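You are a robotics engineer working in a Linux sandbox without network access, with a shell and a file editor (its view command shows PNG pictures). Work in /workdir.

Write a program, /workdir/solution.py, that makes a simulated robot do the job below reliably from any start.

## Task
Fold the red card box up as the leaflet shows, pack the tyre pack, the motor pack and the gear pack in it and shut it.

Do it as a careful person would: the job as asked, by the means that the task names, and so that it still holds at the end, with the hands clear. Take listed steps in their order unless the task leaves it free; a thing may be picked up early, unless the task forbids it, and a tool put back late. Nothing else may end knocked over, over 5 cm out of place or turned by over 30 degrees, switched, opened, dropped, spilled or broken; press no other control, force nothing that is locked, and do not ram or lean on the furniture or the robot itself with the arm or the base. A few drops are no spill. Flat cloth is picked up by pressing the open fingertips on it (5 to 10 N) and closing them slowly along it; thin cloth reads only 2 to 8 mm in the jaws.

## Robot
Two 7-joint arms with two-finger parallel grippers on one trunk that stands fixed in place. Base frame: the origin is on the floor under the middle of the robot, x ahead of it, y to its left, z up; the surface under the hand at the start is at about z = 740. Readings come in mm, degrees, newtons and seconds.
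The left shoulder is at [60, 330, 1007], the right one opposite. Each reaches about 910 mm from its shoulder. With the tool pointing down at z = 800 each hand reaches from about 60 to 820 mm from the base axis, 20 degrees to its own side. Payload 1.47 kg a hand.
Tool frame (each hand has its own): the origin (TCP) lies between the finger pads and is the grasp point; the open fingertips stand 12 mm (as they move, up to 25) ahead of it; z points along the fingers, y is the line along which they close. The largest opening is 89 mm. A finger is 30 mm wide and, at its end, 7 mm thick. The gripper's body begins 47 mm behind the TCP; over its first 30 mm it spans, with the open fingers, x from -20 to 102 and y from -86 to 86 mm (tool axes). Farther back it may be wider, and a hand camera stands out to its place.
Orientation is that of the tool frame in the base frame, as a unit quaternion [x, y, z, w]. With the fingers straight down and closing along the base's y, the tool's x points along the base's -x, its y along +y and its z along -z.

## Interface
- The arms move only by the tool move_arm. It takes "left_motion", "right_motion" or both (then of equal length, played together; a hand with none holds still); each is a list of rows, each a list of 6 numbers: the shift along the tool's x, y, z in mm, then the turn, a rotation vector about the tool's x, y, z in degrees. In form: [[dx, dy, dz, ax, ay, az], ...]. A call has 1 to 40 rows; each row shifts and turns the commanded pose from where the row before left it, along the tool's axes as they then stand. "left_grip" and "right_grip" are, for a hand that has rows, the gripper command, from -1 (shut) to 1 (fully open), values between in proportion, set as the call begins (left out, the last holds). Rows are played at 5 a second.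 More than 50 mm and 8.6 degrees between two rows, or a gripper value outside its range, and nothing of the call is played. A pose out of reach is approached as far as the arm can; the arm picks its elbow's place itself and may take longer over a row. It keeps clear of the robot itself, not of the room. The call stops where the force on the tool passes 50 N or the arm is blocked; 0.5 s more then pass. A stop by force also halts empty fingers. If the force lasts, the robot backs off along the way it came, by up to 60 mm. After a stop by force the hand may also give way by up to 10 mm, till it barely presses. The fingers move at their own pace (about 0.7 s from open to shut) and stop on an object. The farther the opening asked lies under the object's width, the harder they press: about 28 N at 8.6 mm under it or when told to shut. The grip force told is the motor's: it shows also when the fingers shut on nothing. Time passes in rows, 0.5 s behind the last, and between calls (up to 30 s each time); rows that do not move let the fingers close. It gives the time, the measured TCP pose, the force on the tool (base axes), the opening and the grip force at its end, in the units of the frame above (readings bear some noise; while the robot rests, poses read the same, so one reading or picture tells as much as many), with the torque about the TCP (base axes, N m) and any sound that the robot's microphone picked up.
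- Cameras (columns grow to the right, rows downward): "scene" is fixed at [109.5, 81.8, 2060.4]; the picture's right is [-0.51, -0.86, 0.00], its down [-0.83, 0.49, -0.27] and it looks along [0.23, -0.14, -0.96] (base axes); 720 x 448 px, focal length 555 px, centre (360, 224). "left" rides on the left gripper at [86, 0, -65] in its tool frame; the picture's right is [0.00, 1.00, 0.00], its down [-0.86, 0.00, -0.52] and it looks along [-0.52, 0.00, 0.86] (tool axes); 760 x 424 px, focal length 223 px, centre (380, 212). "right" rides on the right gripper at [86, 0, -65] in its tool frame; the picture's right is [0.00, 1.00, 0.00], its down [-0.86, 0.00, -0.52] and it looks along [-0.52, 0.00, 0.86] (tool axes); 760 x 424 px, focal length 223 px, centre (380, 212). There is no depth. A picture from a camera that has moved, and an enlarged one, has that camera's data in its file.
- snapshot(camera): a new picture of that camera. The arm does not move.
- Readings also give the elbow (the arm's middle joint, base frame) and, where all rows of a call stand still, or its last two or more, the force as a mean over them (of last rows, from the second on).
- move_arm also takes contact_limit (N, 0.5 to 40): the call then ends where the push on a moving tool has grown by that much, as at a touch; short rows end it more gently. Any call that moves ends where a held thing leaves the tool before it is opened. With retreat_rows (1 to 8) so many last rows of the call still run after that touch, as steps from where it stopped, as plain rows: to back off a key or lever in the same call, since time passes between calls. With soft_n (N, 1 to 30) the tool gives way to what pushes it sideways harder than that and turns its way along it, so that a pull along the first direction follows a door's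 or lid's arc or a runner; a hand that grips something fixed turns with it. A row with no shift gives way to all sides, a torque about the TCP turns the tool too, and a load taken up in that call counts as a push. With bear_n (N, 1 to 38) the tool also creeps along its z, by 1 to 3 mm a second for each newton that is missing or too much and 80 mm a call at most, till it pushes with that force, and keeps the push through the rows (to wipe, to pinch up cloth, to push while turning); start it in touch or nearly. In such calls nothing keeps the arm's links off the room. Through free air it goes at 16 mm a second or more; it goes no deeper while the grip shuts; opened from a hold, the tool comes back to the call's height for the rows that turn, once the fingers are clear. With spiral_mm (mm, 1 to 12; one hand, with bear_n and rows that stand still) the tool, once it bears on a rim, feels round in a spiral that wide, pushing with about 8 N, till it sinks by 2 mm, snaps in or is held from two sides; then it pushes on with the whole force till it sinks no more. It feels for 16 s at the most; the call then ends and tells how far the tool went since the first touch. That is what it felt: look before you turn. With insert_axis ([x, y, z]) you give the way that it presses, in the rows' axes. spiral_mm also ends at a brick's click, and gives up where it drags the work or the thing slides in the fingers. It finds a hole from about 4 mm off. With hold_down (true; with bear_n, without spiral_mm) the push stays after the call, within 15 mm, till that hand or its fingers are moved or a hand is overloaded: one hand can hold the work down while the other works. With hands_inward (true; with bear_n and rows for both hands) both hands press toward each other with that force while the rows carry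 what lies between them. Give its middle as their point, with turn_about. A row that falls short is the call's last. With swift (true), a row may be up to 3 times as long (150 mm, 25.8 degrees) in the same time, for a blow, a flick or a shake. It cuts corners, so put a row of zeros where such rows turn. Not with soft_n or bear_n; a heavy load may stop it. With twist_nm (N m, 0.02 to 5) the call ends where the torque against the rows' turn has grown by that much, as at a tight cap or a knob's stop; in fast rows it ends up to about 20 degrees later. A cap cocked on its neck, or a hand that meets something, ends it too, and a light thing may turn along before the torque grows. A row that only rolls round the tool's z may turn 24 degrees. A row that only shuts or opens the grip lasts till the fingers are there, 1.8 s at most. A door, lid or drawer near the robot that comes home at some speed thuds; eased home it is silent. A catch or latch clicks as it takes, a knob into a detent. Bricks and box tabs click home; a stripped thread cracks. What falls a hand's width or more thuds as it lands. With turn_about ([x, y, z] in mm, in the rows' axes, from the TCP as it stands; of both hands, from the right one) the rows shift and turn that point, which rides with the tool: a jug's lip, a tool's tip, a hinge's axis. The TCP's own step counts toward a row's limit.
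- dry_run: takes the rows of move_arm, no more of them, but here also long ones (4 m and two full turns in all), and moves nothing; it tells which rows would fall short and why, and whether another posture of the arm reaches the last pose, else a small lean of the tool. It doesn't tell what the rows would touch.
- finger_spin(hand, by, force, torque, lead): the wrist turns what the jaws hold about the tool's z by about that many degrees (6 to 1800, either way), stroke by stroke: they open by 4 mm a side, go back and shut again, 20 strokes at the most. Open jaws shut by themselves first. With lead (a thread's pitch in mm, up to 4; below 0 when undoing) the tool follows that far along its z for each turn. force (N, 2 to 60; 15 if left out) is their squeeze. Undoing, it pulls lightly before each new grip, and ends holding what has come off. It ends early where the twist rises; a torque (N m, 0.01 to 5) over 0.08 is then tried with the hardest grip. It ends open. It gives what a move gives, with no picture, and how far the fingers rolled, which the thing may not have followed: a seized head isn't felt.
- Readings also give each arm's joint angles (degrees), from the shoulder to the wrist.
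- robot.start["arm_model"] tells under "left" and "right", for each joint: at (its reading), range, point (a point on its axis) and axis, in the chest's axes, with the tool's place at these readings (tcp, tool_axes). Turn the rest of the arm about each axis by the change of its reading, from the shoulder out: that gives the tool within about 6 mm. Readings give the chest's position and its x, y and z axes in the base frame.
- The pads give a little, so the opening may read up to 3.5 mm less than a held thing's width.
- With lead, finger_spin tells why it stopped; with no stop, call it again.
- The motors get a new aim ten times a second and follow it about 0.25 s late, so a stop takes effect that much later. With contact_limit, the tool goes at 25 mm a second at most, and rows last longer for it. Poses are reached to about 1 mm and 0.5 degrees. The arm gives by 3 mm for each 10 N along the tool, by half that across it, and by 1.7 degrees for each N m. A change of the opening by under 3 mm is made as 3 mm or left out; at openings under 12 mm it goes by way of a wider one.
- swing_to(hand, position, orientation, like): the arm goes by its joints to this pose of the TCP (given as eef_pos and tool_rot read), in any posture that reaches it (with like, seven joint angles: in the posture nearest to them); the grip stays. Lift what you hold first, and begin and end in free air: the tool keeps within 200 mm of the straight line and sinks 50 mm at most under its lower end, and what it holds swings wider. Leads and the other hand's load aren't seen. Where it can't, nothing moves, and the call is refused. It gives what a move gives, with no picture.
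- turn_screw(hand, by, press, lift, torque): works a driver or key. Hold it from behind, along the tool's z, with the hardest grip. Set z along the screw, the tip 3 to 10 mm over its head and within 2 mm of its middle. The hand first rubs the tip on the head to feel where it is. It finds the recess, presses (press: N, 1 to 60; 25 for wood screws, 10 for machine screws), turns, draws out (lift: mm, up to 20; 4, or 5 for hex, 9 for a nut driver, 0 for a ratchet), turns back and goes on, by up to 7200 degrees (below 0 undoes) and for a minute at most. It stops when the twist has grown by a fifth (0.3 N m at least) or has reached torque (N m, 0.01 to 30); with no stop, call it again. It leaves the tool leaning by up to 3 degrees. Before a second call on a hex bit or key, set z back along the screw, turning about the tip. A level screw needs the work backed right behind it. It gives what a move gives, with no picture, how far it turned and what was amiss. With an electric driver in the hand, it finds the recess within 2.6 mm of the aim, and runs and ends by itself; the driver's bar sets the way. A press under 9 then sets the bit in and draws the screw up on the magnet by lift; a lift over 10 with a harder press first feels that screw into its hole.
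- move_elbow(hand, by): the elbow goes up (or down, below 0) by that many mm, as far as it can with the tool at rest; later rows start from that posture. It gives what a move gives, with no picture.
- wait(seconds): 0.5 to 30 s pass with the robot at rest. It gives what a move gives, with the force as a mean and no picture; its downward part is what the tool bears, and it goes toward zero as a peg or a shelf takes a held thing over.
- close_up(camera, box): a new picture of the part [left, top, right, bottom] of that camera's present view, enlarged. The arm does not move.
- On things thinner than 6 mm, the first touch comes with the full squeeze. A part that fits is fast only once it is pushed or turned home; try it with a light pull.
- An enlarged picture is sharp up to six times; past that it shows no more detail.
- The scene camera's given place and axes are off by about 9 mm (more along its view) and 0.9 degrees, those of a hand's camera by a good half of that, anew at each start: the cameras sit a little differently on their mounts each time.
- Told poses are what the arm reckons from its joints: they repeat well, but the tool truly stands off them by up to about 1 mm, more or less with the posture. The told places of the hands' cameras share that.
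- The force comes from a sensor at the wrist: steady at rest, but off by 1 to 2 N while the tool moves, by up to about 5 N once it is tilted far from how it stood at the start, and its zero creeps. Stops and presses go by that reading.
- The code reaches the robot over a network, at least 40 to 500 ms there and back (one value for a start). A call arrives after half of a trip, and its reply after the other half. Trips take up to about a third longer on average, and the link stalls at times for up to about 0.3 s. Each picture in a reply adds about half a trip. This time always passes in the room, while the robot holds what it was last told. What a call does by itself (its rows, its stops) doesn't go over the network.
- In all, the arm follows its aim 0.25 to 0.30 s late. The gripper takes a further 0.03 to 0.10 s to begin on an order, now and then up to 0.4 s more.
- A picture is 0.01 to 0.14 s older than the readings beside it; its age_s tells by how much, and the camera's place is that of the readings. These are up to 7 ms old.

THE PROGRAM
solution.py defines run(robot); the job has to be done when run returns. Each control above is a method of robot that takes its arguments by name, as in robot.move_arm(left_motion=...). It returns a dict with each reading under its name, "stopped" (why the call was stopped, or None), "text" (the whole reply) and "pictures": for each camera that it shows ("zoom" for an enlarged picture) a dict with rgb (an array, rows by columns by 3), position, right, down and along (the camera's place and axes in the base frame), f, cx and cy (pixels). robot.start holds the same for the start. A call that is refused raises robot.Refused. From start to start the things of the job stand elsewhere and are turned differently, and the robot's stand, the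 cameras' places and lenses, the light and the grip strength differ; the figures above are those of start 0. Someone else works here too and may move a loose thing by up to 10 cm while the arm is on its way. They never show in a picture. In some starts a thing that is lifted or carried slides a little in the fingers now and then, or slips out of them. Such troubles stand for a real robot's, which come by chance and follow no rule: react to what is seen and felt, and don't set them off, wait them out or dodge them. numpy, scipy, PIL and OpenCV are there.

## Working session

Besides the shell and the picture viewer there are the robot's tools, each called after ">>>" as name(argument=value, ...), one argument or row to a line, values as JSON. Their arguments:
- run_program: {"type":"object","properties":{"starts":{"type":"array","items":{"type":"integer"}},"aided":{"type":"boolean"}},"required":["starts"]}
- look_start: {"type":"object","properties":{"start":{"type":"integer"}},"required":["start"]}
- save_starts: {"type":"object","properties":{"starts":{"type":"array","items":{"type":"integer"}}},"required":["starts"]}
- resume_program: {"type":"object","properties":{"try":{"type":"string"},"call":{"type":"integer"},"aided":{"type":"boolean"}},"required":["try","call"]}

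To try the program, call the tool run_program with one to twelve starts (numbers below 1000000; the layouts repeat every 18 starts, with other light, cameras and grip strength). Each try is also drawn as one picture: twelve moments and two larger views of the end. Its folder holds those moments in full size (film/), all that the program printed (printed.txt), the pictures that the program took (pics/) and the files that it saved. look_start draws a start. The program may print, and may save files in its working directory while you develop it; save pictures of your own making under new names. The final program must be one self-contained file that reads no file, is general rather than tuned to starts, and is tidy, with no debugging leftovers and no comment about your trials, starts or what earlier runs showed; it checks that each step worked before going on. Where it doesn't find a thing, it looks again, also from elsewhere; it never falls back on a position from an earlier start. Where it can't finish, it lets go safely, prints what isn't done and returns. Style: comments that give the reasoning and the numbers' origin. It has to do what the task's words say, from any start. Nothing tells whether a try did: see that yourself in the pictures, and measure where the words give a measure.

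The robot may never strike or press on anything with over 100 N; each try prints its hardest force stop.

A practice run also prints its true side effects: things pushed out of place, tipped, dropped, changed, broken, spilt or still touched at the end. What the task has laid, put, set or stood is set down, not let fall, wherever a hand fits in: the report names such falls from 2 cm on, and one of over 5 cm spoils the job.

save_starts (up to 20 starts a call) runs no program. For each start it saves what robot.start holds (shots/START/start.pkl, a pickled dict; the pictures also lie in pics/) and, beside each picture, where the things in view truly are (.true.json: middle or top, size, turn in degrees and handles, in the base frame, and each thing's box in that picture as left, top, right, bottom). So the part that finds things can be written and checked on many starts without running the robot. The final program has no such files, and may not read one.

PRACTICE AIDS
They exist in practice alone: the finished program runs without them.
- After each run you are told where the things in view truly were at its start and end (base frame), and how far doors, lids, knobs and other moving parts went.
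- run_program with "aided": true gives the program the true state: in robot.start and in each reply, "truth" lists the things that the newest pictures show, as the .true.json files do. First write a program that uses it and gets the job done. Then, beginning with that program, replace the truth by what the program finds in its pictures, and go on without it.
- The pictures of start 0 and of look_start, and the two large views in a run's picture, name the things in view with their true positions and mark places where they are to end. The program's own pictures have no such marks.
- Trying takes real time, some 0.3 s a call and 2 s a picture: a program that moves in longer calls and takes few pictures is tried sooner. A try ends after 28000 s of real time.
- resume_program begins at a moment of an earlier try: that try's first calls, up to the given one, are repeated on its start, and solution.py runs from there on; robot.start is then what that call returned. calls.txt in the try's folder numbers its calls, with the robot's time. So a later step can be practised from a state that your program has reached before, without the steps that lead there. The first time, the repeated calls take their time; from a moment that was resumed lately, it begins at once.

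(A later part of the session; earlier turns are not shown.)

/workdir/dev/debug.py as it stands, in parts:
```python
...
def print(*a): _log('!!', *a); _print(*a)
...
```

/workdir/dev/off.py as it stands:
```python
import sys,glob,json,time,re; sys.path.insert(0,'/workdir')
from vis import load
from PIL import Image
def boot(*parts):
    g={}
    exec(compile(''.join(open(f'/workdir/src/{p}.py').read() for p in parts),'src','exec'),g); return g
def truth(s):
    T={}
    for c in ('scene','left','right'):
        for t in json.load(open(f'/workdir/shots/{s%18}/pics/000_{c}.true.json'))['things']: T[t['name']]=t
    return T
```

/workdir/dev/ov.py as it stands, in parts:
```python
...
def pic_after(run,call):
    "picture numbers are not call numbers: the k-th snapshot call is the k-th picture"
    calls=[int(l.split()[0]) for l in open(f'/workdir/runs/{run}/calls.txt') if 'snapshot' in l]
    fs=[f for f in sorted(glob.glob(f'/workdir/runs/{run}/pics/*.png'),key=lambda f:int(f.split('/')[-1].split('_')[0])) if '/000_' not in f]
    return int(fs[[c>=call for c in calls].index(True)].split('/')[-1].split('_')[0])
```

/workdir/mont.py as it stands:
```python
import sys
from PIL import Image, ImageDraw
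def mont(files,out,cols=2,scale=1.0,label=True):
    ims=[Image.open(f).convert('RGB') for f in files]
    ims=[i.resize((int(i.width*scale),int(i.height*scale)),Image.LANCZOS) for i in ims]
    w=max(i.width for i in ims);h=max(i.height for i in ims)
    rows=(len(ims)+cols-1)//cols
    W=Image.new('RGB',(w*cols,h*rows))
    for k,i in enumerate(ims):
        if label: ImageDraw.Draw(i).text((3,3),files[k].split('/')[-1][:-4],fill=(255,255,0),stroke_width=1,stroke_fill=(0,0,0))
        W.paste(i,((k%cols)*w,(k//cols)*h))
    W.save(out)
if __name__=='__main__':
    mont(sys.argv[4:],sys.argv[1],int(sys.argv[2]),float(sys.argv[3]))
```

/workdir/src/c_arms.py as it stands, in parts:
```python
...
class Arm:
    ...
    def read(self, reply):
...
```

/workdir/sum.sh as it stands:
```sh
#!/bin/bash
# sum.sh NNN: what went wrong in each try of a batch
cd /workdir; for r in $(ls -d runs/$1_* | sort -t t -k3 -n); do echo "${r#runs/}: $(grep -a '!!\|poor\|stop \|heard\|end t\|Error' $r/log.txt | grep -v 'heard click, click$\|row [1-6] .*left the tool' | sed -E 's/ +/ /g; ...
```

>>> run_program(
  starts=[16521,30021,30039,30057,30010,30028],
  aided=true,
)

```text
start 16521: the program ran to its end; ended at 1120 s after 499 calls; force stops 0; side effects: none; picture: runs/062_start16521/film.png
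truly, at the start (base frame, mm): red card box middle [429.0, 132.0, 741.0], turned -100.0 degrees; tyre pack middle [466.0, -50.0, 751.0], turned 159.0 degrees; red card box inside top [430.0, 132.0, 743.0], turned -100.0 degrees; motor pack middle [707.0, 341.0, 752.0], turned 97.0 degrees; gear pack middle [558.0, 383.0, 750.0], turned -94.0 degrees; scrap tray middle [520.0, 500.0, 751.0], turned -93.0 degrees; red card box right back ear middle [490.0, 12.0, 741.0], turned to 0.0 degrees (shut 90.0, open 0.0); red card box right side middle [410.0, 26.0, 741.0], turned to 0.0 degrees (shut 90.0, open 0.0); red thumb nut middle [540.0, 637.0, 791.0], turned -90.0 degrees; red card box right lid wing middle [571.0, 8.0, 741.0], turned to 0.0 degrees (shut 90.0, open 0.0); red card box right front ear middle [327.0, 41.0, 741.0], turned to -0.0 degrees (shut 90.0, open 0.0); red card box back wall middle [510.0, 117.0, 741.0], turned to -0.0 degrees (shut 90.0, open 0.0); red card box lid middle [585.0, 104.0, 741.0], turned to -0.0 degrees (shut 90.0, open 0.0); red card box left side middle [447.0, 237.0, 741.0], turned to 0.0 degrees (shut 90.0, open 0.0); red card box left front ear middle [365.0, 252.0, 741.0], turned to -0.0 degrees (shut 90.0, open 0.0); drive gear middle [540.0, 678.0, 764.0], turned -84.0 degrees
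truly, at the end (base frame, mm): red card box middle [388.0, 2.0, 741.0], turned -91.0 degrees; tyre pack middle [389.0, -38.0, 754.0], turned 179.0 degrees; red card box inside top [390.0, 2.0, 743.0], turned -91.0 degrees; motor pack middle [389.0, 6.0, 755.0], turned 180.0 degrees; gear pack middle [391.0, 51.0, 753.0], turned 179.0 degrees; scrap tray middle [520.0, 500.0, 751.0], turned -93.0 degrees; red card box left side middle [389.0, 89.0, 762.0], turned to 89.8 degrees (shut 90.0, open 0.0); red card box left lid wing middle [394.0, 83.0, 768.0], turned to 95.6 degrees (shut 90.0, open 0.0); red card box right side middle [388.0, -84.0, 762.0], turned to 90.0 degrees (shut 90.0, open 0.0); red card box right lid wing middle [392.0, -79.0, 768.0], turned to 94.8 degrees (shut 90.0, open 0.0); red thumb nut middle [540.0, 637.0, 791.0], turned -90.0 degrees; red card box left back ear middle [447.0, 65.0, 762.0], turned to 89.3 degrees (shut 90.0, open 0.0); red card box right back ear middle [446.0, -62.0, 762.0], turned to 89.3 degrees (shut 90.0, open 0.0); drive gear middle [540.0, 678.0, 764.0], turned -84.0 degrees; red card box wall top middle [330.0, 3.0, 783.0], turned to 80.9 degrees (shut 90.0, open 0.0)
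truly, parts that move: red card box right back ear turns from 90 (shut) to 0 (open) degrees: 0 at the start, -28.6 to 144.5 on the way, 89.3 at the end; red card box right side turns from 90 (shut) to 0 (open) degrees: 0 at the start, 0 to 146.6 on the way, 90 at the end; red card box right lid wing turns from 90 (shut) to 0 (open) degrees: 0 at the start, 0 to 160 on the way, 94.8 at the end; red card box right front ear turns from 90 (shut) to 0 (open) degrees: -0 at the start, -28.7 to 145.1 on the way, 89.5 at the end; red card box back wall turns from 90 (shut) to 0 (open) degrees: -0 at the start, -0.5 to 90.6 on the way, 86.9 at the end; red card box lid turns from 90 (shut) to 0 (open) degrees: -0 at the start, -0.1 to 92.8 on the way, 92.8 at the end; red card box left side turns from 90 (shut) to 0 (open) degrees: 0 at the start, 0 to 148.2 on the way, 89.8 at the end; red card box left front ear turns from 90 (shut) to 0 (open) degrees: -0 at the start, -35.8 to 145.2 on the way, 89.5 at the end

start 30021: the program ran to its end; ended at 1154 s after 560 calls; force stops 0; side effects: none; picture: runs/062_start30021/film.png
truly, at the start (base frame, mm): red card box middle [429.0, 132.0, 741.0], turned -100.0 degrees; tyre pack middle [466.0, -50.0, 751.0], turned 159.0 degrees; red card box inside top [430.0, 132.0, 743.0], turned -100.0 degrees; motor pack middle [707.0, 341.0, 752.0], turned 97.0 degrees; gear pack middle [558.0, 383.0, 750.0], turned -94.0 degrees; red card box right back ear middle [490.0, 12.0, 741.0], turned to 0.0 degrees (shut 90.0, open 0.0); red card box right side middle [410.0, 26.0, 741.0], turned to 0.0 degrees (shut 90.0, open 0.0); scrap tray middle [520.0, 500.0, 751.0], turned -93.0 degrees; red card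 box right lid wing middle [571.0, 8.0, 741.0], turned to 0.0 degrees (shut 90.0, open 0.0); red thumb nut middle [540.0, 637.0, 791.0], turned -90.0 degrees; red card box right front ear middle [327.0, 41.0, 741.0], turned to -0.0 degrees (shut 90.0, open 0.0); red card box back wall middle [510.0, 117.0, 741.0], turned to -0.0 degrees (shut 90.0, open 0.0); red card box lid middle [585.0, 104.0, 741.0], turned to -0.0 degrees (shut 90.0, open 0.0); drive gear middle [540.0, 678.0, 764.0], turned -84.0 degrees; red card box front wall middle [348.0, 146.0, 741.0], turned to -0.0 degrees (shut 90.0, open 0.0); gearbox cover middle [540.0, 705.0, 767.0], turned -90.0 degrees
truly, at the end (base frame, mm): red card box middle [385.0, 0.0, 741.0], turned -90.0 degrees; tyre pack middle [386.0, -45.0, 754.0], turned 0.0 degrees; red card box inside top [387.0, 0.0, 743.0], turned -90.0 degrees; motor pack middle [386.0, 6.0, 755.0], turned -180.0 degrees; gear pack middle [386.0, 48.0, 753.0], turned -180.0 degrees; scrap tray middle [520.0, 500.0, 751.0], turned -93.0 degrees; red card box left side middle [386.0, 87.0, 762.0], turned to 89.0 degrees (shut 90.0, open 0.0); red card box right side middle [385.0, -86.0, 762.0], turned to 90.3 degrees (shut 90.0, open 0.0); red card box left lid wing middle [390.0, 81.0, 768.0], turned to 94.5 degrees (shut 90.0, open 0.0); red card box right lid wing middle [390.0, -81.0, 768.0], turned to 94.2 degrees (shut 90.0, open 0.0); red card box left back ear middle [444.0, 64.0, 762.0], turned to 89.2 degrees (shut 90.0, open 0.0); red card box right back ear middle [444.0, -63.0, 762.0], turned to 89.3 degrees (shut 90.0, open 0.0)
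truly, parts that move: red card box right back ear turns from 90 (shut) to 0 (open) degrees: 0 at the start, -30.8 to 145.3 on the way, 89.3 at the end; red card box right side turns from 90 (shut) to 0 (open) degrees: 0 at the start, 0 to 147.1 on the way, 90.3 at the end; red card box right lid wing turns from 90 (shut) to 0 (open) degrees: 0 at the start, 0 to 159.1 on the way, 94.2 at the end; red card box right front ear turns from 90 (shut) to 0 (open) degrees: -0 at the start, -30.9 to 145.3 on the way, 89.5 at the end; red card box back wall turns from 90 (shut) to 0 (open) degrees: -0 at the start, -0.5 to 90.6 on the way, 86.9 at the end; red card box lid turns from 90 (shut) to 0 (open) degrees: -0 at the start, -0.1 to 92.8 on the way, 92.8 at the end; red card box front wall turns from 90 (shut) to 0 (open) degrees: -0 at the start, -0 to 90.7 on the way, 89.3 at the end; red card box left front ear turns from 90 (shut) to 0 (open) degrees: -0 at the start, -39 to 144.8 on the way, 89.5 at the end
packing the motor pack: the fingers missed it
packing the motor pack: it is not where it was
packing the motor pack: the fingers missed it
packing the motor pack: the fingers missed it
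packing the gear pack: it had to be laid out first

start 30039: the program ran to its end; ended at 1115 s after 502 calls; force stops 0; side effects: none; picture: runs/062_start30039/film.png
truly, at the start (base frame, mm): red card box middle [429.0, 132.0, 741.0], turned -100.0 degrees; tyre pack middle [466.0, -50.0, 751.0], turned 159.0 degrees; red card box inside top [430.0, 131.0, 743.0], turned -100.0 degrees; motor pack middle [707.0, 341.0, 752.0], turned 97.0 degrees; gear pack middle [558.0, 382.0, 750.0], turned -94.0 degrees; red card box right back ear middle [490.0, 12.0, 741.0], turned to 0.0 degrees (shut 90.0, open 0.0); red card box right side middle [410.0, 26.0, 741.0], turned to 0.0 degrees (shut 90.0, open 0.0); red card box left front ear middle [365.0, 252.0, 741.0], turned to -0.0 degrees (shut 90.0, open 0.0); red card box right lid wing middle [571.0, 8.0, 741.0], turned to 0.0 degrees (shut 90.0, open 0.0); red card box back wall middle [510.0, 117.0, 741.0], turned to -0.0 degrees (shut 90.0, open 0.0); red card box left side middle [447.0, 237.0, 741.0], turned to 0.0 degrees (shut 90.0, open 0.0); red card box right front ear middle [327.0, 41.0, 741.0], turned to -0.0 degrees (shut 90.0, open 0.0); scrap tray middle [520.0, 500.0, 751.0], turned -93.0 degrees; red card box lid middle [585.0, 104.0, 741.0], turned to -0.0 degrees (shut 90.0, open 0.0); red card box front wall middle [348.0, 146.0, 741.0], turned to -0.0 degrees (shut 90.0, open 0.0); red card box left back ear middle [528.0, 223.0, 741.0], turned to 0.0 degrees (shut 90.0, open 0.0)
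truly, at the end (base frame, mm): red card box middle [386.0, 2.0, 741.0], turned -90.0 degrees; tyre pack middle [387.0, -41.0, 754.0], turned 179.0 degrees; red card box inside top [387.0, 2.0, 743.0], turned -90.0 degrees; motor pack middle [387.0, 7.0, 755.0], turned 180.0 degrees; gear pack middle [388.0, 50.0, 753.0], turned 179.0 degrees; scrap tray middle [520.0, 500.0, 751.0], turned -93.0 degrees; red card box left side middle [386.0, 88.0, 762.0], turned to 89.9 degrees (shut 90.0, open 0.0); red card box left lid wing middle [391.0, 82.0, 768.0], turned to 95.2 degrees (shut 90.0, open 0.0); red card box right side middle [385.0, -85.0, 762.0], turned to 90.0 degrees (shut 90.0, open 0.0); red card box right lid wing middle [389.0, -79.0, 768.0], turned to 96.1 degrees (shut 90.0, open 0.0); red card box left back ear middle [445.0, 64.0, 762.0], turned to 89.3 degrees (shut 90.0, open 0.0); red card box right back ear middle [444.0, -62.0, 762.0], turned to 89.3 degrees (shut 90.0, open 0.0); red card box wall top middle [327.0, 2.0, 783.0], turned to 81.3 degrees (shut 90.0, open 0.0)
truly, parts that move: red card box right back ear turns from 90 (shut) to 0 (open) degrees: 0 at the start, -28.1 to 145.2 on the way, 89.3 at the end; red card box right side turns from 90 (shut) to 0 (open) degrees: 0 at the start, 0 to 146.5 on the way, 90 at the end; red card box left front ear turns from 90 (shut) to 0 (open) degrees: -0 at the start, -40.8 to 144.7 on the way, 89.5 at the end; red card box right lid wing turns from 90 (shut) to 0 (open) degrees: 0 at the start, 0 to 162.5 on the way, 96.1 at the end; red card box back wall turns from 90 (shut) to 0 (open) degrees: -0 at the start, -0.5 to 90.6 on the way, 86.9 at the end; red card box left side turns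 from 90 (shut) to 0 (open) degrees: 0 at the start, 0 to 149.4 on the way, 89.9 at the end; red card box right front ear turns from 90 (shut) to 0 (open) degrees: -0 at the start, -28.1 to 145.1 on the way, 89.5 at the end; red card box lid turns from 90 (shut) to 0 (open) degrees: -0 at the start, -0.1 to 92.8 on the way, 92.8 at the end

start 30057: the program ran to its end; ended at 1196 s after 522 calls; force stops 0; side effects: none; picture: runs/062_start30057/film.png
truly, at the start (base frame, mm): red card box middle [429.0, 132.0, 741.0], turned -100.0 degrees; tyre pack middle [466.0, -50.0, 751.0], turned 159.0 degrees; red card box inside top [430.0, 131.0, 743.0], turned -100.0 degrees; motor pack middle [707.0, 341.0, 752.0], turned 97.0 degrees; gear pack middle [558.0, 382.0, 750.0], turned -94.0 degrees; red card box right back ear middle [490.0, 12.0, 741.0], turned to 0.0 degrees (shut 90.0, open 0.0); red card box right side middle [410.0, 26.0, 741.0], turned to 0.0 degrees (shut 90.0, open 0.0); red card box right lid wing middle [571.0, 8.0, 741.0], turned to 0.0 degrees (shut 90.0, open 0.0); red card box back wall middle [510.0, 117.0, 741.0], turned to -0.0 degrees (shut 90.0, open 0.0); red card box right front ear middle [327.0, 41.0, 741.0], turned to -0.0 degrees (shut 90.0, open 0.0); red card box lid middle [585.0, 104.0, 741.0], turned to -0.0 degrees (shut 90.0, open 0.0); red card box left front ear middle [365.0, 252.0, 741.0], turned to -0.0 degrees (shut 90.0, open 0.0); red card box left side middle [447.0, 237.0, 741.0], turned to 0.0 degrees (shut 90.0, open 0.0); red card box front wall middle [348.0, 146.0, 741.0], turned to -0.0 degrees (shut 90.0, open 0.0); red card box wall top middle [324.0, 150.0, 741.0],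 turned to -0.0 degrees (shut 90.0, open 0.0); red card box lid flap middle [657.0, 91.0, 741.0], turned to 0.0 degrees (shut 90.0, open 0.0)
truly, at the end (base frame, mm): red card box middle [387.0, 1.0, 741.0], turned -90.0 degrees; tyre pack middle [389.0, -42.0, 754.0], turned -180.0 degrees; red card box inside top [389.0, 1.0, 743.0], turned -90.0 degrees; motor pack middle [389.0, 5.0, 755.0], turned 179.0 degrees; gear pack middle [388.0, 48.0, 753.0], turned 180.0 degrees; scrap tray middle [520.0, 500.0, 751.0], turned -93.0 degrees; red card box left side middle [387.0, 88.0, 762.0], turned to 89.0 degrees (shut 90.0, open 0.0); red card box left lid wing middle [392.0, 81.0, 768.0], turned to 96.0 degrees (shut 90.0, open 0.0); red card box right side middle [386.0, -86.0, 762.0], turned to 90.2 degrees (shut 90.0, open 0.0); red card box right lid wing middle [391.0, -80.0, 768.0], turned to 95.0 degrees (shut 90.0, open 0.0); red card box left back ear middle [446.0, 64.0, 762.0], turned to 89.2 degrees (shut 90.0, open 0.0); red card box right back ear middle [445.0, -63.0, 762.0], turned to 89.3 degrees (shut 90.0, open 0.0); red card box wall top middle [328.0, 1.0, 783.0], turned to 81.4 degrees (shut 90.0, open 0.0)
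truly, parts that move: red card box right back ear turns from 90 (shut) to 0 (open) degrees: 0 at the start, -43 to 144.6 on the way, 89.3 at the end; red card box right side turns from 90 (shut) to 0 (open) degrees: 0 at the start, 0 to 150 on the way, 90.2 at the end; red card box right lid wing turns from 90 (shut) to 0 (open) degrees: 0 at the start, 0 to 160.3 on the way, 95 at the end; red card box back wall turns from 90 (shut) to 0 (open) degrees: -0 at the start, -0.4 to 90.6 on the way, 86.9 at the end; red card box right front ear turns from 90 (shut) to 0 (open) degrees: -0 at the start, -43.1 to 144.9 on the way, 89.5 at the end; red card box lid turns from 90 (shut) to 0 (open) degrees: -0 at the start, -0.1 to 92.8 on the way, 92.8 at the end; red card box left front ear turns from 90 (shut) to 0 (open) degrees: -0 at the start, -38.9 to 144.8 on the way, 89.5 at the end; red card box left side turns from 90 (shut) to 0 (open) degrees: 0 at the start, 0 to 148.9 on the way, 89 at the end
packing the gear pack: the fingers missed it
packing the gear pack: it is not where it was

start 30010: the program ran to its end; ended at 1108 s after 506 calls; force stops 0; side effects: none; picture: runs/062_start30010/film.png
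truly, at the start (base frame, mm): red card box middle [382.0, 140.0, 741.0], turned -132.0 degrees; tyre pack middle [283.0, -54.0, 751.0], turned 31.0 degrees; red card box inside top [384.0, 139.0, 743.0], turned -132.0 degrees; motor pack middle [515.0, 347.0, 752.0], turned 86.0 degrees; gear pack middle [575.0, 270.0, 750.0], turned -158.0 degrees; red card box lid middle [502.0, 34.0, 741.0], turned to -0.0 degrees (shut 90.0, open 0.0); red card box lid flap middle [556.0, -14.0, 741.0], turned to 0.0 degrees (shut 90.0, open 0.0); red card box back wall middle [444.0, 85.0, 741.0], turned to -0.0 degrees (shut 90.0, open 0.0); red card box right lid wing middle [439.0, -40.0, 741.0], turned to 0.0 degrees (shut 90.0, open 0.0); red card box left lid wing middle [568.0, 105.0, 741.0], turned to 0.0 degrees (shut 90.0, open 0.0); leaflet middle [742.0, 77.0, 873.0], turned -84.0 degrees; red thumb nut middle [440.0, 587.0, 791.0], turned -90.0 degrees; red card box right back ear middle [373.0, 6.0, 741.0], turned to 0.0 degrees (shut 90.0, open 0.0); red card box left back ear middle [514.0, 166.0, 741.0], turned to 0.0 degrees (shut 90.0, open 0.0); scrap tray middle [420.0, 450.0, 751.0], turned -93.0 degrees; red card box right side middle [311.0, 60.0, 741.0], turned to 0.0 degrees (shut 90.0, open 0.0)
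truly, at the end (base frame, mm): red card box middle [360.0, -9.0, 741.0], turned -91.0 degrees; tyre pack middle [360.0, -51.0, 754.0], turned -1.0 degrees; red card box inside top [362.0, -9.0, 743.0], turned -91.0 degrees; motor pack middle [360.0, -7.0, 755.0], turned -2.0 degrees; gear pack middle [360.0, 41.0, 753.0], turned 179.0 degrees; scrap tray middle [420.0, 450.0, 751.0], turned -93.0 degrees; red card box right side middle [360.0, -96.0, 762.0], turned to 90.0 degrees (shut 90.0, open 0.0); red card box right lid wing middle [364.0, -90.0, 768.0], turned to 96.0 degrees (shut 90.0, open 0.0); red card box left side middle [361.0, 77.0, 762.0], turned to 90.5 degrees (shut 90.0, open 0.0); red card box left lid wing middle [366.0, 71.0, 768.0], turned to 96.8 degrees (shut 90.0, open 0.0); red card box right back ear middle [418.0, -73.0, 762.0], turned to 89.3 degrees (shut 90.0, open 0.0); red card box left back ear middle [419.0, 53.0, 762.0], turned to 89.3 degrees (shut 90.0, open 0.0); red card box lid middle [367.0, -9.0, 783.0], turned to 92.8 degrees (shut 90.0, open 0.0); red card box wall top middle [302.0, -9.0, 783.0], turned to 81.1 degrees (shut 90.0, open 0.0)
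truly, parts that move: red card box lid turns from 90 (shut) to 0 (open) degrees: -0 at the start, -0.2 to 92.8 on the way, 92.8 at the end; red card box lid flap turns from 90 (shut) to 0 (open) degrees: 0 at the start, 0 to 102.8 on the way, 86.3 at the end; red card box back wall turns from 90 (shut) to 0 (open) degrees: -0 at the start, -0.6 to 90.6 on the way, 86.9 at the end; red card box right lid wing turns from 90 (shut) to 0 (open) degrees: 0 at the start, 0 to 161.9 on the way, 96 at the end; red card box left lid wing turns from 90 (shut) to 0 (open) degrees: 0 at the start, 0 to 163.4 on the way, 96.8 at the end; red card box right back ear turns from 90 (shut) to 0 (open) degrees: 0 at the start, -33.2 to 145.1 on the way, 89.3 at the end; red card box left back ear turns from 90 (shut) to 0 (open) degrees: 0 at the start, -48.6 to 144.3 on the way, 89.3 at the end; red card box right side turns from 90 (shut) to 0 (open) degrees: 0 at the start, 0 to 147.7 on the way, 90 at the end
starting the front wall: the right hand was stopped: stopped in row 7 (right hand): the held thing left the tool; the commanded pose is now the measured one

start 30028: the program ran to its end; ended at 1085 s after 501 calls; force stops 0; side effects: none; picture: runs/062_start30028/film.png
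truly, at the start (base frame, mm): red card box middle [382.0, 140.0, 741.0], turned -131.0 degrees; tyre pack middle [283.0, -54.0, 751.0], turned 31.0 degrees; red card box inside top [384.0, 139.0, 743.0], turned -131.0 degrees; motor pack middle [515.0, 348.0, 752.0], turned 86.0 degrees; gear pack middle [575.0, 270.0, 750.0], turned -158.0 degrees; red card box right lid wing middle [439.0, -40.0, 741.0], turned to 0.0 degrees (shut 90.0, open 0.0); red card box lid middle [502.0, 35.0, 741.0], turned to -0.0 degrees (shut 90.0, open 0.0); red card box lid flap middle [556.0, -14.0, 741.0], turned to 0.0 degrees (shut 90.0, open 0.0); red card box right back ear middle [373.0, 6.0, 741.0], turned to 0.0 degrees (shut 90.0, open 0.0); red card box back wall middle [444.0, 86.0, 741.0], turned to -0.0 degrees (shut 90.0, open 0.0); red card box right side middle [311.0, 60.0, 741.0], turned to 0.0 degrees (shut 90.0, open 0.0); red card box left lid wing middle [568.0, 106.0, 741.0], turned to 0.0 degrees (shut 90.0, open 0.0); red thumb nut middle [440.0, 587.0, 791.0], turned -90.0 degrees; red card box left back ear middle [514.0, 166.0, 741.0], turned to 0.0 degrees (shut 90.0, open 0.0); scrap tray middle [420.0, 450.0, 751.0], turned -93.0 degrees; leaflet middle [742.0, 78.0, 873.0], turned -84.0 degrees
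truly, at the end (base frame, mm): red card box middle [362.0, 2.0, 741.0], turned -90.0 degrees; tyre pack middle [364.0, -42.0, 754.0], turned 1.0 degrees; red card box inside top [364.0, 2.0, 743.0], turned -90.0 degrees; motor pack middle [364.0, 4.0, 755.0], turned 1.0 degrees; gear pack middle [362.0, 50.0, 753.0], turned -180.0 degrees; scrap tray middle [420.0, 450.0, 751.0], turned -93.0 degrees; red thumb nut middle [440.0, 587.0, 791.0], turned -90.0 degrees; drive gear middle [440.0, 628.0, 764.0], turned -84.0 degrees; gearbox cover middle [440.0, 655.0, 767.0], turned -90.0 degrees; red card box left side middle [362.0, 88.0, 762.0], turned to 89.0 degrees (shut 90.0, open 0.0); red card box left lid wing middle [366.0, 82.0, 768.0], turned to 96.1 degrees (shut 90.0, open 0.0); red card box right side middle [362.0, -85.0, 762.0], turned to 90.6 degrees (shut 90.0, open 0.0); red card box right lid wing middle [367.0, -79.0, 768.0], turned to 94.9 degrees (shut 90.0, open 0.0); red card box left back ear middle [420.0, 65.0, 762.0], turned to 89.2 degrees (shut 90.0, open 0.0); red card box right back ear middle [421.0, -61.0, 762.0], turned to 89.3 degrees (shut 90.0, open 0.0)
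truly, parts that move: red card box right lid wing turns from 90 (shut) to 0 (open) degrees: 0 at the start, 0 to 160.1 on the way, 94.9 at the end; red card box lid turns from 90 (shut) to 0 (open) degrees: -0 at the start, -0.1 to 92.8 on the way, 92.8 at the end; red card box lid flap turns from 90 (shut) to 0 (open) degrees: 0 at the start, 0 to 100.9 on the way, 86.3 at the end; red card box right back ear turns from 90 (shut) to 0 (open) degrees: 0 at the start, -42.2 to 145.3 on the way, 89.3 at the end; red card box back wall turns from 90 (shut) to 0 (open) degrees: -0 at the start, -0.4 to 90.6 on the way, 86.9 at the end; red card box right side turns from 90 (shut) to 0 (open) degrees: 0 at the start, 0 to 149.8 on the way, 90.6 at the end; red card box left lid wing turns from 90 (shut) to 0 (open) degrees: 0 at the start, 0 to 162.6 on the way, 96.1 at the end; red card box left back ear turns from 90 (shut) to 0 (open) degrees: 0 at the start, -51.3 to 144.4 on the way, 89.2 at the end
```

```bash
cd /workdir; ./sum.sh 062 130; grep -a "put tyre" runs/062_*/log.txt | cut -c1-140; echo; sed -n '/== put the motor/,$p' runs/062_start30021/log.txt | cut -c1-150; grep -a "^4[0-9][0-9] " runs/062_start30021/trace.txt | sed -n '15,80p' | cut -c1-130
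```

```text
062_start16521: [391] !! route from behind 0|[465] poor fit 0.60 393 0 270 err [ 0.2 0.2 -0.3]|[499] end t=1120 FINAL back=87 lid=93 inne=98 fron=89 flap=86|
062_start30010: [164] stop  7 (right hand): the held thing left the tool|[164] !! starting the front wall: the right hand was stopped:  7 (right hand): the held thing left the tool|[223] poor fit 0.61 362 -10 269 err [-0.2 -0.4 0.2]|[387] poor fit 0.49 319 -5 269 err [ 0.4 -0.7 0.8]|[506] end t=1108 FINAL lid=93 flap=86 back=87 inne=98 fron=89|
062_start30021: [387] !! route from behind 1|[417] !! packing the motor pack: the fingers missed it|[427] !! packing the motor pack: it is not where it was|[438] !! packing the motor pack: the fingers missed it|[451] !! packing the motor pack: the fingers missed it|[495] !! packing the gear pack: it had to be laid out first|[560] end t=1154 FINAL back=87 lid=93 fron=89 flap=86 inne=97|
062_start30028: [501] end t=1085 FINAL lid=93 flap=86 back=87 inne=97 fron=89|
062_start30039: [394] !! route from behind 0|[468] poor fit 0.61 391 -2 270 err [-1.8 -2.5 -0.3]|[502] end t=1115 FINAL back=87 lid=93 fron=89 inne=98 flap=86|
062_start30057: [391] !! route from behind 0|[446] !! packing the gear pack: the fingers missed it|[456] !! packing the gear pack: it is not where it was|[522] end t=1195 FINAL back=87 lid=93 fron=89 flap=86 inne=98|
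runs/062_start16521/log.txt:[28]   put tyre [740. -72.  90.] true ([742.0, -72.0, 751.0], 90.0, 0)
runs/062_start16521/log.txt:[410]   put tyre [393.3 -41.5 359.6] true ([394.0, -40.0, 754.0], 180.0, 0)
runs/062_start30010/log.txt:[28]   put tyre [228. 288.   0.] true ([228.0, 288.0, 751.0], -1.0, 0)
runs/062_start30010/log.txt:[417]   put tyre [368.6 -52.9 359.8] true ([369.0, -52.0, 754.0], -1.0, 0)
runs/062_start30021/log.txt:[28]   put tyre [740. -72.  90.] true ([743.0, -72.0, 751.0], 90.0, 0)
runs/062_start30021/log.txt:[404]   put tyre [393.6 -43.6 360.2] true ([394.0, -46.0, 754.0], 1.0, 0)
runs/062_start30028/log.txt:[28]   put tyre [ 284. -208.    0.] true ([284.0, -207.0, 751.0], 0.0, 0)
runs/062_start30028/log.txt:[412]   put tyre [371.3 -43.5 360.6] true ([371.0, -43.0, 754.0], 1.0, 0)
runs/062_start30039/log.txt:[28]   put tyre [740. -72.  90.] true ([744.0, -73.0, 751.0], 90.0, 0)
runs/062_start30039/log.txt:[413]   put tyre [394.4 -43.2 359.6] true ([395.0, -42.0, 754.0], 179.0, 0)
runs/062_start30057/log.txt:[28]   put tyre [740. -72.  90.] true ([743.0, -72.0, 751.0], 90.0, 0)
runs/062_start30057/log.txt:[410]   put tyre [394.  -43.3 360. ] true ([394.0, -42.0, 754.0], -180.0, 0)

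[410] == put the motor pack in
[417] !! packing the motor pack: the fingers missed it
[424]   look q0.73 392 -2 270 err [-1.  -0.6  0.2] floo=0 fron=89 top=80 inne=99 back=40 flap=49 Rsi=91 Rfrea=85(90) Rbaea=85 Rwi=94 Lsi=88 Lfrea=79(9
[427] !! packing the motor pack: it is not where it was
[432]   look q0.75 392 -1 270 err [-1.1 -0.4  0.1] floo=0 fron=89 top=80 inne=99 back=40 flap=50 Rsi=91 Rfrea=85(90) Rbaea=85 Rwi=95 Lsi=88 Lfrea=79(9
[438] !! packing the motor pack: the fingers missed it
[445]   look q0.76 391 -2 270 err [-1.5 -0.6  0.3] floo=0 fron=89 top=80 inne=99 back=40 flap=48 Rsi=90 Rfrea=85(90) Rbaea=85 Rwi=93 Lsi=88 Lfrea=80(9
[451] !! packing the motor pack: the fingers missed it
[458]   look q0.73 392 -2 270 err [-1.4 -0.7  0.4] floo=0 fron=89 top=80 inne=99 back=40 flap=48 Rsi=90 Rfrea=85(90) Rbaea=85 Rwi=93 Lsi=88 Lfrea=80(9
[464]   took motor left (270, 15) gap 49.9 [727.1 421.2  97.4] err [-1.9  0.2  0.4]
[475]   put motor [393.5   4.3 360.4] true ([394.0, 5.0, 755.0], -179.0, 0)
[481]   look q0.73 392 -2 270 err [-0.9 -0.8  0.1] floo=0 fron=89 top=80 inne=99 back=40 flap=50 Rsi=91 Rfrea=85(90) Rbaea=84 Rwi=94 Lsi=88 Lfrea=79(9
[481] == put the gear pack in
[487]   took gear left (90, 0) gap 28.1 [557.5 381.3 174.8] err [-0.5 -1.7 89.8]
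[494]   put gear [604. 368.  90.] true ([604.0, 369.0, 750.0], -90.0, 0)
[495] !! packing the gear pack: it had to be laid out first
[500]   look q0.76 391 -2 270 err [-1.5 -0.8  0.4] floo=0 fron=89 top=80 inne=99 back=40 flap=49 Rsi=90 Rfrea=85(90) Rbaea=84 Rwi=93 Lsi=88 Lfrea=80(9
[506]   took gear left (270, 0) gap 48.1 [604.  367.7  89.8] err [ 0.  -0.3 -0.2]
[517]   put gear [393.1  46.2 360.4] true ([393.0, 47.0, 753.0], -180.0, 0)
[523]   look q0.73 392 -1 270 err [-1.  -0.4  0.1] floo=0 fron=89 top=80 inne=99 back=40 flap=50 Rsi=91 Rfrea=85(90) Rbaea=84 Rwi=94 Lsi=88 Lfrea=79(9
[523] == shut the lid
[526]   recheck q0.74 391 -1 270 err [-2.   0.3 -0.1]
[529]   press right [ 0.6  0.8 12.6] z 64.5
[560]   look q0.87 384 -2 270 err [-0.7 -1.8 -0.1] floo=0 fron=89 top=80 inne=99 back=84(87) lid=95 flap=90(86) Rsi=93(90) Rfrea=85(90) Rbaea=78(89) R
[560] end t=1154 FINAL back=87 lid=93 fron=89 flap=86 inne=97
417 move_ l L[706.2 340.4 33. ] F[-0.2 -0.1 0.1] g69.9
418 move_ l L[705.9 340.5 189.2] F[-0.2 0.1 -0.1] g69.9
419 swing l L[419.3 -14.6 235.7] F[0.1 0.4 -0.2] g69.9
420 move_ l L[419.5 -14.6 235.8] F[0.1 0.1 -0.1] g88.7
422 swing l L[420. 142.7 198. ] F[-0.4 0. -0.3] g88.7
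424 swing l L[339.3 380.3 284.8] F[-0.3 -0.1 -0.2] g88.7
425 swing l L[706. 340.1 189.7] F[0. 0. -0.2] g88.7
426 move_ l L[705.8 340.1 190.1] F[-0.3 0.1 -0.3] g88.7
428 swing l L[420.2 -15.1 236.2] F[0.1 0. 0.2] g88.7
430 swing l L[419.7 143.6 198.1] F[-0.1 0. -0.6] g88.7
432 swing l L[339.7 380.6 285.1] F[-0.3 -0.1 -0.3] g88.7
433 swing l L[727.8 422. 189.5] F[-0.3 0. -0.1] g88.7
434 move_ l L[727.7 421.9 190.2] F[-0.1 0.2 -0.1] g88.7
436 move_ l L[727.6 422.1 79.1] F[-0.1 -0.2 0. ] g69.9
437 move_ l L[727.6 421.9 77.2] F[-0.2 0.2 -0.1] g69.9 STOP
438 move_ l L[727.8 421.9 77.4] F[-0.2 0.1 -0.1] g69.9
439 move_ l L[728.1 422.7 190.4] F[-0.2 -0.2 -0.5] g69.9
440 swing l L[339.6 380. 284.4] F[0. -0.1 0. ] g69.9
441 swing r R[419.7 11.1 236.1] F[0. -0.2 -0.2] g88.7
443 swing r R[419.9 -145.6 197.6] F[0.1 -0.7 0.1] g88.7
445 swing r R[339.4 -380.2 284.3] F[-0.1 -0.1 -0.6] g88.7
446 swing l L[728.6 421.7 189.9] F[0. 0.3 -0.3] g69.9
447 move_ l L[728.6 421.5 190.1] F[-0.1 -0.2 -0.2] g88.7
449 move_ l L[727.3 421.3 78.5] F[-0.5 -0.2 -0.3] g69.9
450 move_ l L[728.1 421.3 75.8] F[0. -0.1 -0.3] g69.9 STOP
451 move_ l L[728.2 421.5 75.9] F[-0.1 -0.1 -0.2] g69.9
452 move_ l L[728.2 422. 190.5] F[-0.4 -0.1 -0.2] g69.9
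453 swing l L[339.6 380.3 284.6] F[0. -0.2 -0.3] g69.9
454 swing r R[420.1 10.7 236.7] F[0. -0.3 -0.4] g88.7
456 swing r R[419.2 -145.7 198.2] F[0. -0.6 0.3] g88.7
458 swing r R[340.3 -379.5 284.8] F[-0.2 0. -0.5] g88.7
459 swing l L[722. 421.1 189.5] F[-0.4 0.2 -0.3] g69.9
460 move_ l L[722.3 421. 190. ] F[0. -0.3 -0.2] g88.7
462 move_ l L[721. 420.2 77.4] F[-0.2 -0.2 -0.1] g69.9
463 move_ l L[721.2 420.4 33. ] F[-0.4 -0.2 0. ] g69.9
464 move_ l L[721.3 420.4 33.3] F[-0.1 -0.2 0.6] g49.9 mopa=(729, 421, 97, 0)
465 move_ l L[720.9 420.4 64.5] F[-0.4 -0.2 -0.4] g49.9
466 move_ l L[392.2 207.8 64.5] F[-0.1 -0.2 -0.3] g49.9 mopa=(392, 215, -179, 0)
467 move_ l L[392.6 207.6 45. ] F[-0.3 -0.2 -0.3] g49.9 mopa=(393, 215, -179, 0)
468 move_ l L[392.9 136.8 44.6] F[-0.2 -0.5 -0.1] g49.9 mopa=(393, 144, -180, 0)
469 move_ l L[393.3 137.5 81.2] F[-0.1 -0.3 -0.2] g49.9
470 move_ l L[394.8 -1.5 80.7] F[-0.1 -0.5 -0.3] g49.9 mopa=(395, 6, -180, 0)
471 move_ l L[394.8 -0.5 49.7] F[-0.2 -0.1 -0.2] g49.9 mopa=(395, 6, -179, 0)
472 move_ l L[394.1 -2. 49.4] F[-0.3 -0.1 -0.3] g49.9 mopa=(394, 5, -179, 0)
473 move_ l L[394.5 -1.6 36.4] F[-0.1 -0.2 0.8] g49.9 STOP
474 move_ l L[394.5 -1.5 36.4] F[-0.1 -0.2 0.2] g56.0
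475 move_ l L[393.7 -1.9 190.2] F[-0.3 -0.2 -0.2] g56.0
476 swing l L[419.4 -14.9 235.5] F[-0.3 -0.1 -0.2] g56.0
477 move_ l L[419.4 -14.9 235.5] F[-0.2 0. -0.1] g88.7
479 swing l L[419.9 143.2 197.1] F[-0.2 0. 0. ] g88.7
481 swing l L[340.2 380.1 284.9] F[-0.1 -0.1 0. ] g88.7
482 swing l L[560. 384. 190.4] F[-0.4 0. 0. ] g88.7
483 move_ l L[559.8 383.9 190.2] F[-0.4 -0.3 0. ] g88.7
485 move_ l L[557. 381.4 76.9] F[-0.2 -0.4 -0.1] g48.1
486 move_ l L[557.3 381.4 30.6] F[0.1 -0.3 0.3] g48.1
487 move_ l L[557.3 381.4 30.6] F[-0.1 -0.4 0.2] g28.1 gepa=(558, 383, -95, 0)
488 move_ l L[556.4 381.4 42.8] F[-0.5 -0.3 0. ] g28.1 gepa=(557, 382, -95, 0)
489 move_ l L[603.4 368.1 42.5] F[-0.5 -0.3 0. ] g28.1 gepa=(604, 369, -90, 0)
490 move_ l L[603.8 368. 45.1] F[-0.5 -0.2 -0.2] g28.1
491 move_ l L[603.7 368. 44.9] F[-0.5 -0.1 -0.1] g28.1
492 move_ l L[603.7 368.1 30.6] F[-0.4 -0.3 0.3] g28.1 STOP
493 move_ l L[603.7 368.1 30.6] F[-0.4 -0.2 -0.1] g33.9
494 move_ l L[603.2 367.5 189.8] F[-0.4 -0.3 0.2] g33.9
495 swing l L[339.2 379.6 284.3] F[-0.4 -0.2 -0.1] g33.9
496 swing r R[420.7 10.4 237.2] F[-0.5 -0.4 0. ] g88.7
498 swing r R[420. -145.8 198.1] F[-0.3 -0.8 0.2] g88.7
```

```bash
cd /workdir/dev; python3 - <<'E'
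from ov import *
r='062_start30021'
ns=[pic_after(r,c) for c in (411,426,434,447,460)]
print(ns)
fs=[glob.glob(f'/workdir/runs/{r}/pics/{n:03d}_*.png')[0] for n in ns]
for f in fs: print(open(f[:-3]+'json').read())
from mont import mont
mont(fs[1:],'/workdir/pics/a.png',2,1.0)
T=truth(15)
print([(n,t.get('centre'),t.get('size'),t.get('yaw')) for n,t in T.items() if 'leaf' in n])
E
grep -a "^\(38[5-9]\|39[0-9]\|40[0-4]\) " /workdir/runs/062_start30021/trace.txt | cut -c1-130
```

```text
[464, 479, 487, 501, 514]
{"position": [621.5, 331.1, 994.3], "right": [-0.1083, 0.9941, -0.0008], "down": [0.8498, 0.093, 0.5188], "along": [0.5158, 0.0555, -0.855], "f": 223.4, "cx": 380.0, "cy": 212.0, "age_s": 0.031}
{"position": [620.5, 328.4, 994.2], "right": [-0.1256, 0.9921, 0.0002], "down": [0.8485, 0.1074, 0.5182], "along": [0.5141, 0.0653, -0.8553], "f": 223.4, "cx": 380.0, "cy": 212.0, "age_s": 0.032}
{"position": [813.5, 433.4, 994.3], "right": [0.1417, -0.9899, -0.0027], "down": [-0.8459, -0.1225, 0.5192], "along": [-0.5143, -0.0713, -0.8547], "f": 223.4, "cx": 380.0, "cy": 212.0, "age_s": 0.045}
{"position": [814.5, 430.7, 994.6], "right": [0.1151, -0.9934, -0.0013], "down": [-0.8501, -0.0993, 0.5172], "along": [-0.5138, -0.0584, -0.8559], "f": 223.4, "cx": 380.0, "cy": 212.0, "age_s": 0.029}
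{"position": [789.0, 427.2, 1014.5], "right": [0.1007, -0.9949, 0.0014], "down": [-0.9551, -0.0962, 0.2803], "along": [-0.2787, -0.0295, -0.96], "f": 223.4, "cx": 380.0, "cy": 212.0, "age_s": 0.036}
[]
385 swing r R[420.5 -144.2 198.2] F[-0.1 -0.3 -0.3] g88.7
387 swing r R[339.7 -380.1 284.7] F[0.1 0.2 -0.5] g88.7
388 swing r R[736.7 -72.9 189.4] F[0.4 0.4 -0.4] g88.7
389 move_ r R[736.7 -73.1 189.8] F[0.3 -0.2 -0.2] g88.7
391 move_ r R[735.2 -71.9 74.6] F[0.3 -0.1 -0.1] g76.0
392 move_ r R[735.5 -71.7 29.9] F[0.3 0.3 -0.3] g76.0
393 move_ r R[735.6 -71.6 30.2] F[0.4 0.3 0.1] g55.1
394 move_ r R[734.8 -71.9 76.9] F[0.2 -0.1 -0.6] g55.1 typa=(742, -72, 90, 0)
395 move_ r R[394.1 -195.9 78.2] F[0.1 0.1 -0.8] g55.1 typa=(394, -204, 1, 0)
396 move_ r R[394.9 -195.1 41.6] F[0.3 0. -0.6] g55.1 typa=(395, -203, 1, 0)
397 move_ r R[394.6 -141. 42.5] F[0.2 0. -1. ] g55.1 typa=(395, -149, 1, 0)
398 move_ r R[394.1 -141.7 77.9] F[0. -0.1 -0.7] g55.1 typa=(394, -150, 1, 0)
399 move_ r R[393.9 -37.9 77.6] F[-0.1 0.1 -0.9] g55.1 typa=(394, -46, 1, 0)
400 move_ r R[394.5 -38.6 47.2] F[0.3 0.2 -0.5] g55.1 typa=(395, -46, 1, 0)
401 move_ r R[393.8 -39.2 47.1] F[0.4 -0.3 -1. ] g55.1 typa=(394, -47, 1, 0)
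402 move_ r R[393.9 -38.7 33. ] F[0.2 -0.4 -0.3] g55.1 typa=(394, -46, 1, 0) STOP
403 move_ r R[393.9 -38.7 33. ] F[0.2 -0.2 -0.6] g62.1
404 move_ r R[393.8 -38.6 190.3] F[0.4 0. -1.2] g62.1
```

View /workdir/pics/a.png

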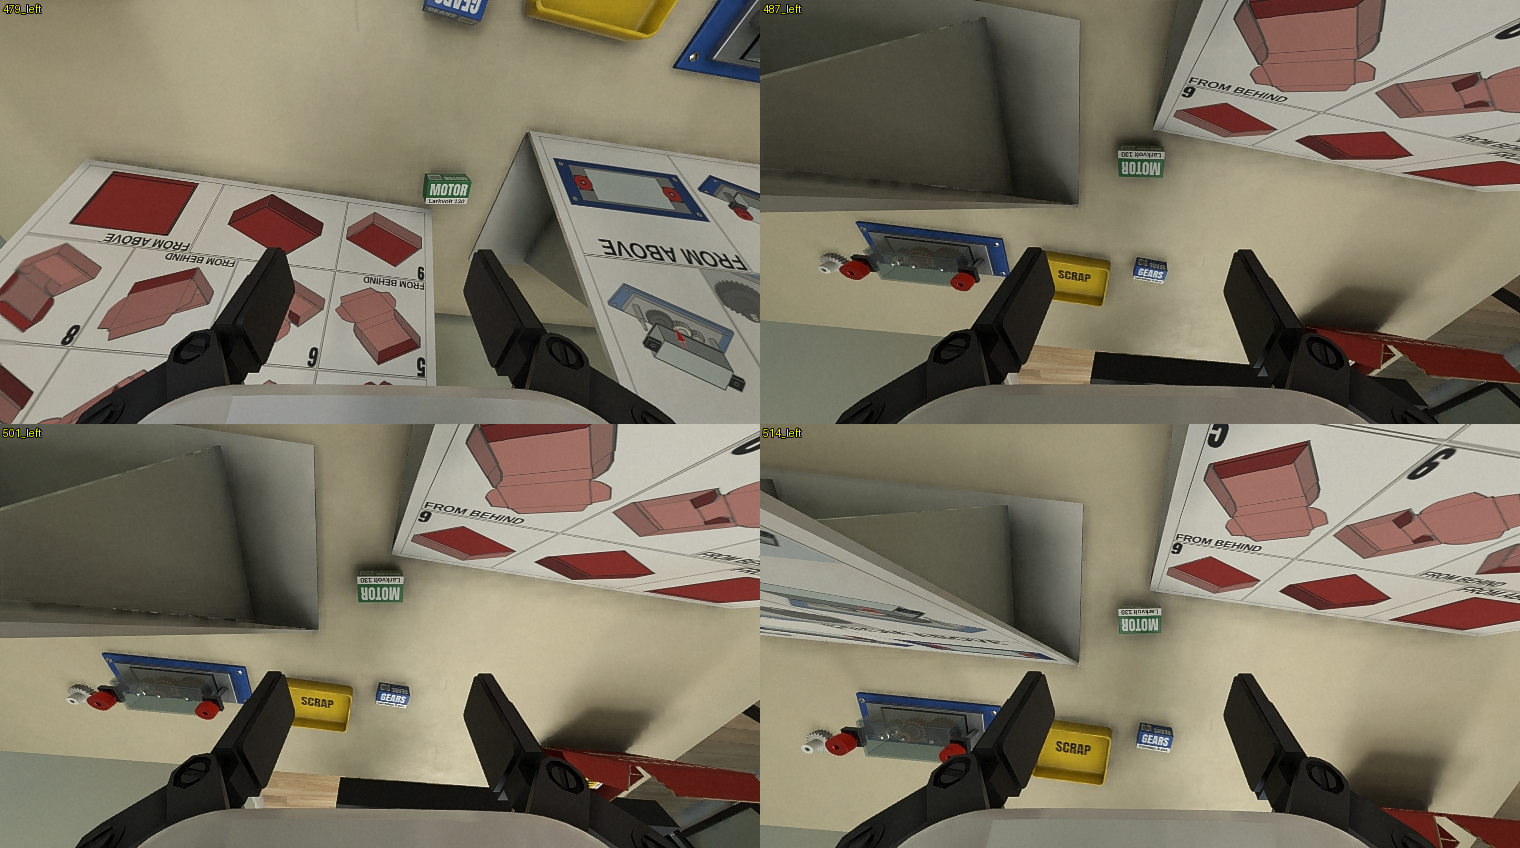

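```bash
cd /workdir; cat runs/0[3-6]*/printed.txt | sed -E 's/(tyre|motor|gear)/X/; s/(left|right)/S/g; s/row [0-9]+/row N/' | cut -c1-110 | grep -v "^\[\|^ \|^$" | sort | uniq -c | sort -rn | head -30; ls -d runs/0[3-6]* | wc -l; grep -l "box is not where" runs/*/printed.txt
```

```text
     26 None
     15 packing the X pack: the fingers missed it
     12 packing the X pack: the S arm cannot swing there: it found no way there; nothing moved
     11 setting the X pack aside: the fingers missed it
      9 packing the X pack: it is not where it was
      7 setting the X pack aside: it is not where it was
      5 packing the X pack: sabotage drop
      5 packing the X pack: it slipped out of the fingers
      4 packing the X pack: it had to be laid out first
      4 folding the S front ear: a finger came down on the card's edge
      4 -----
      3 locking the front wall: the box is not where it was
      3 locking the front wall: sabotage
      3 folding the S side: the panel's edge slid off the pad
      2 packing the X pack: it slipped, or the hand was stopped on its way
      2 folding the S side: the S arm cannot swing there: it found no way there; nothing moved
      2 Stopped: the X pack was not found. Not done: put the tyre pack in, put the motor pack in, put the gear pack in
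      2 Stopped: shutting the lid did not work. Not done: shut the lid.
      2 Stopped: locking the front wall did not work. Not done: lock the front wall.
      2 Stopped: folding the S side did not work. Not done: fold the sides, fold the S front ear, fold the S front ear
      1 wall l t630 [ 35.   77.1 135.7] F [ 0.6  0.8 -0.1] g 0.0  LbE=89 Lid=7 RbE=89 box 401 95 -89 1 
      1 wall -90 470 every row is in reach
      1 wall -90 430 every row is in reach
      1 wall -90 400 every row is in reach
      1 wall -90 370 every row is in reach
      1 wall -90 340 every row is in reach
      1 wall -90 310 every row is in reach
      1 wall -70 470 every row is in reach
      1 wall -70 430 every row is in reach
      1 wall -70 400 every row is in reach
108
runs/049_start11/printed.txt
runs/050_start11/printed.txt
```

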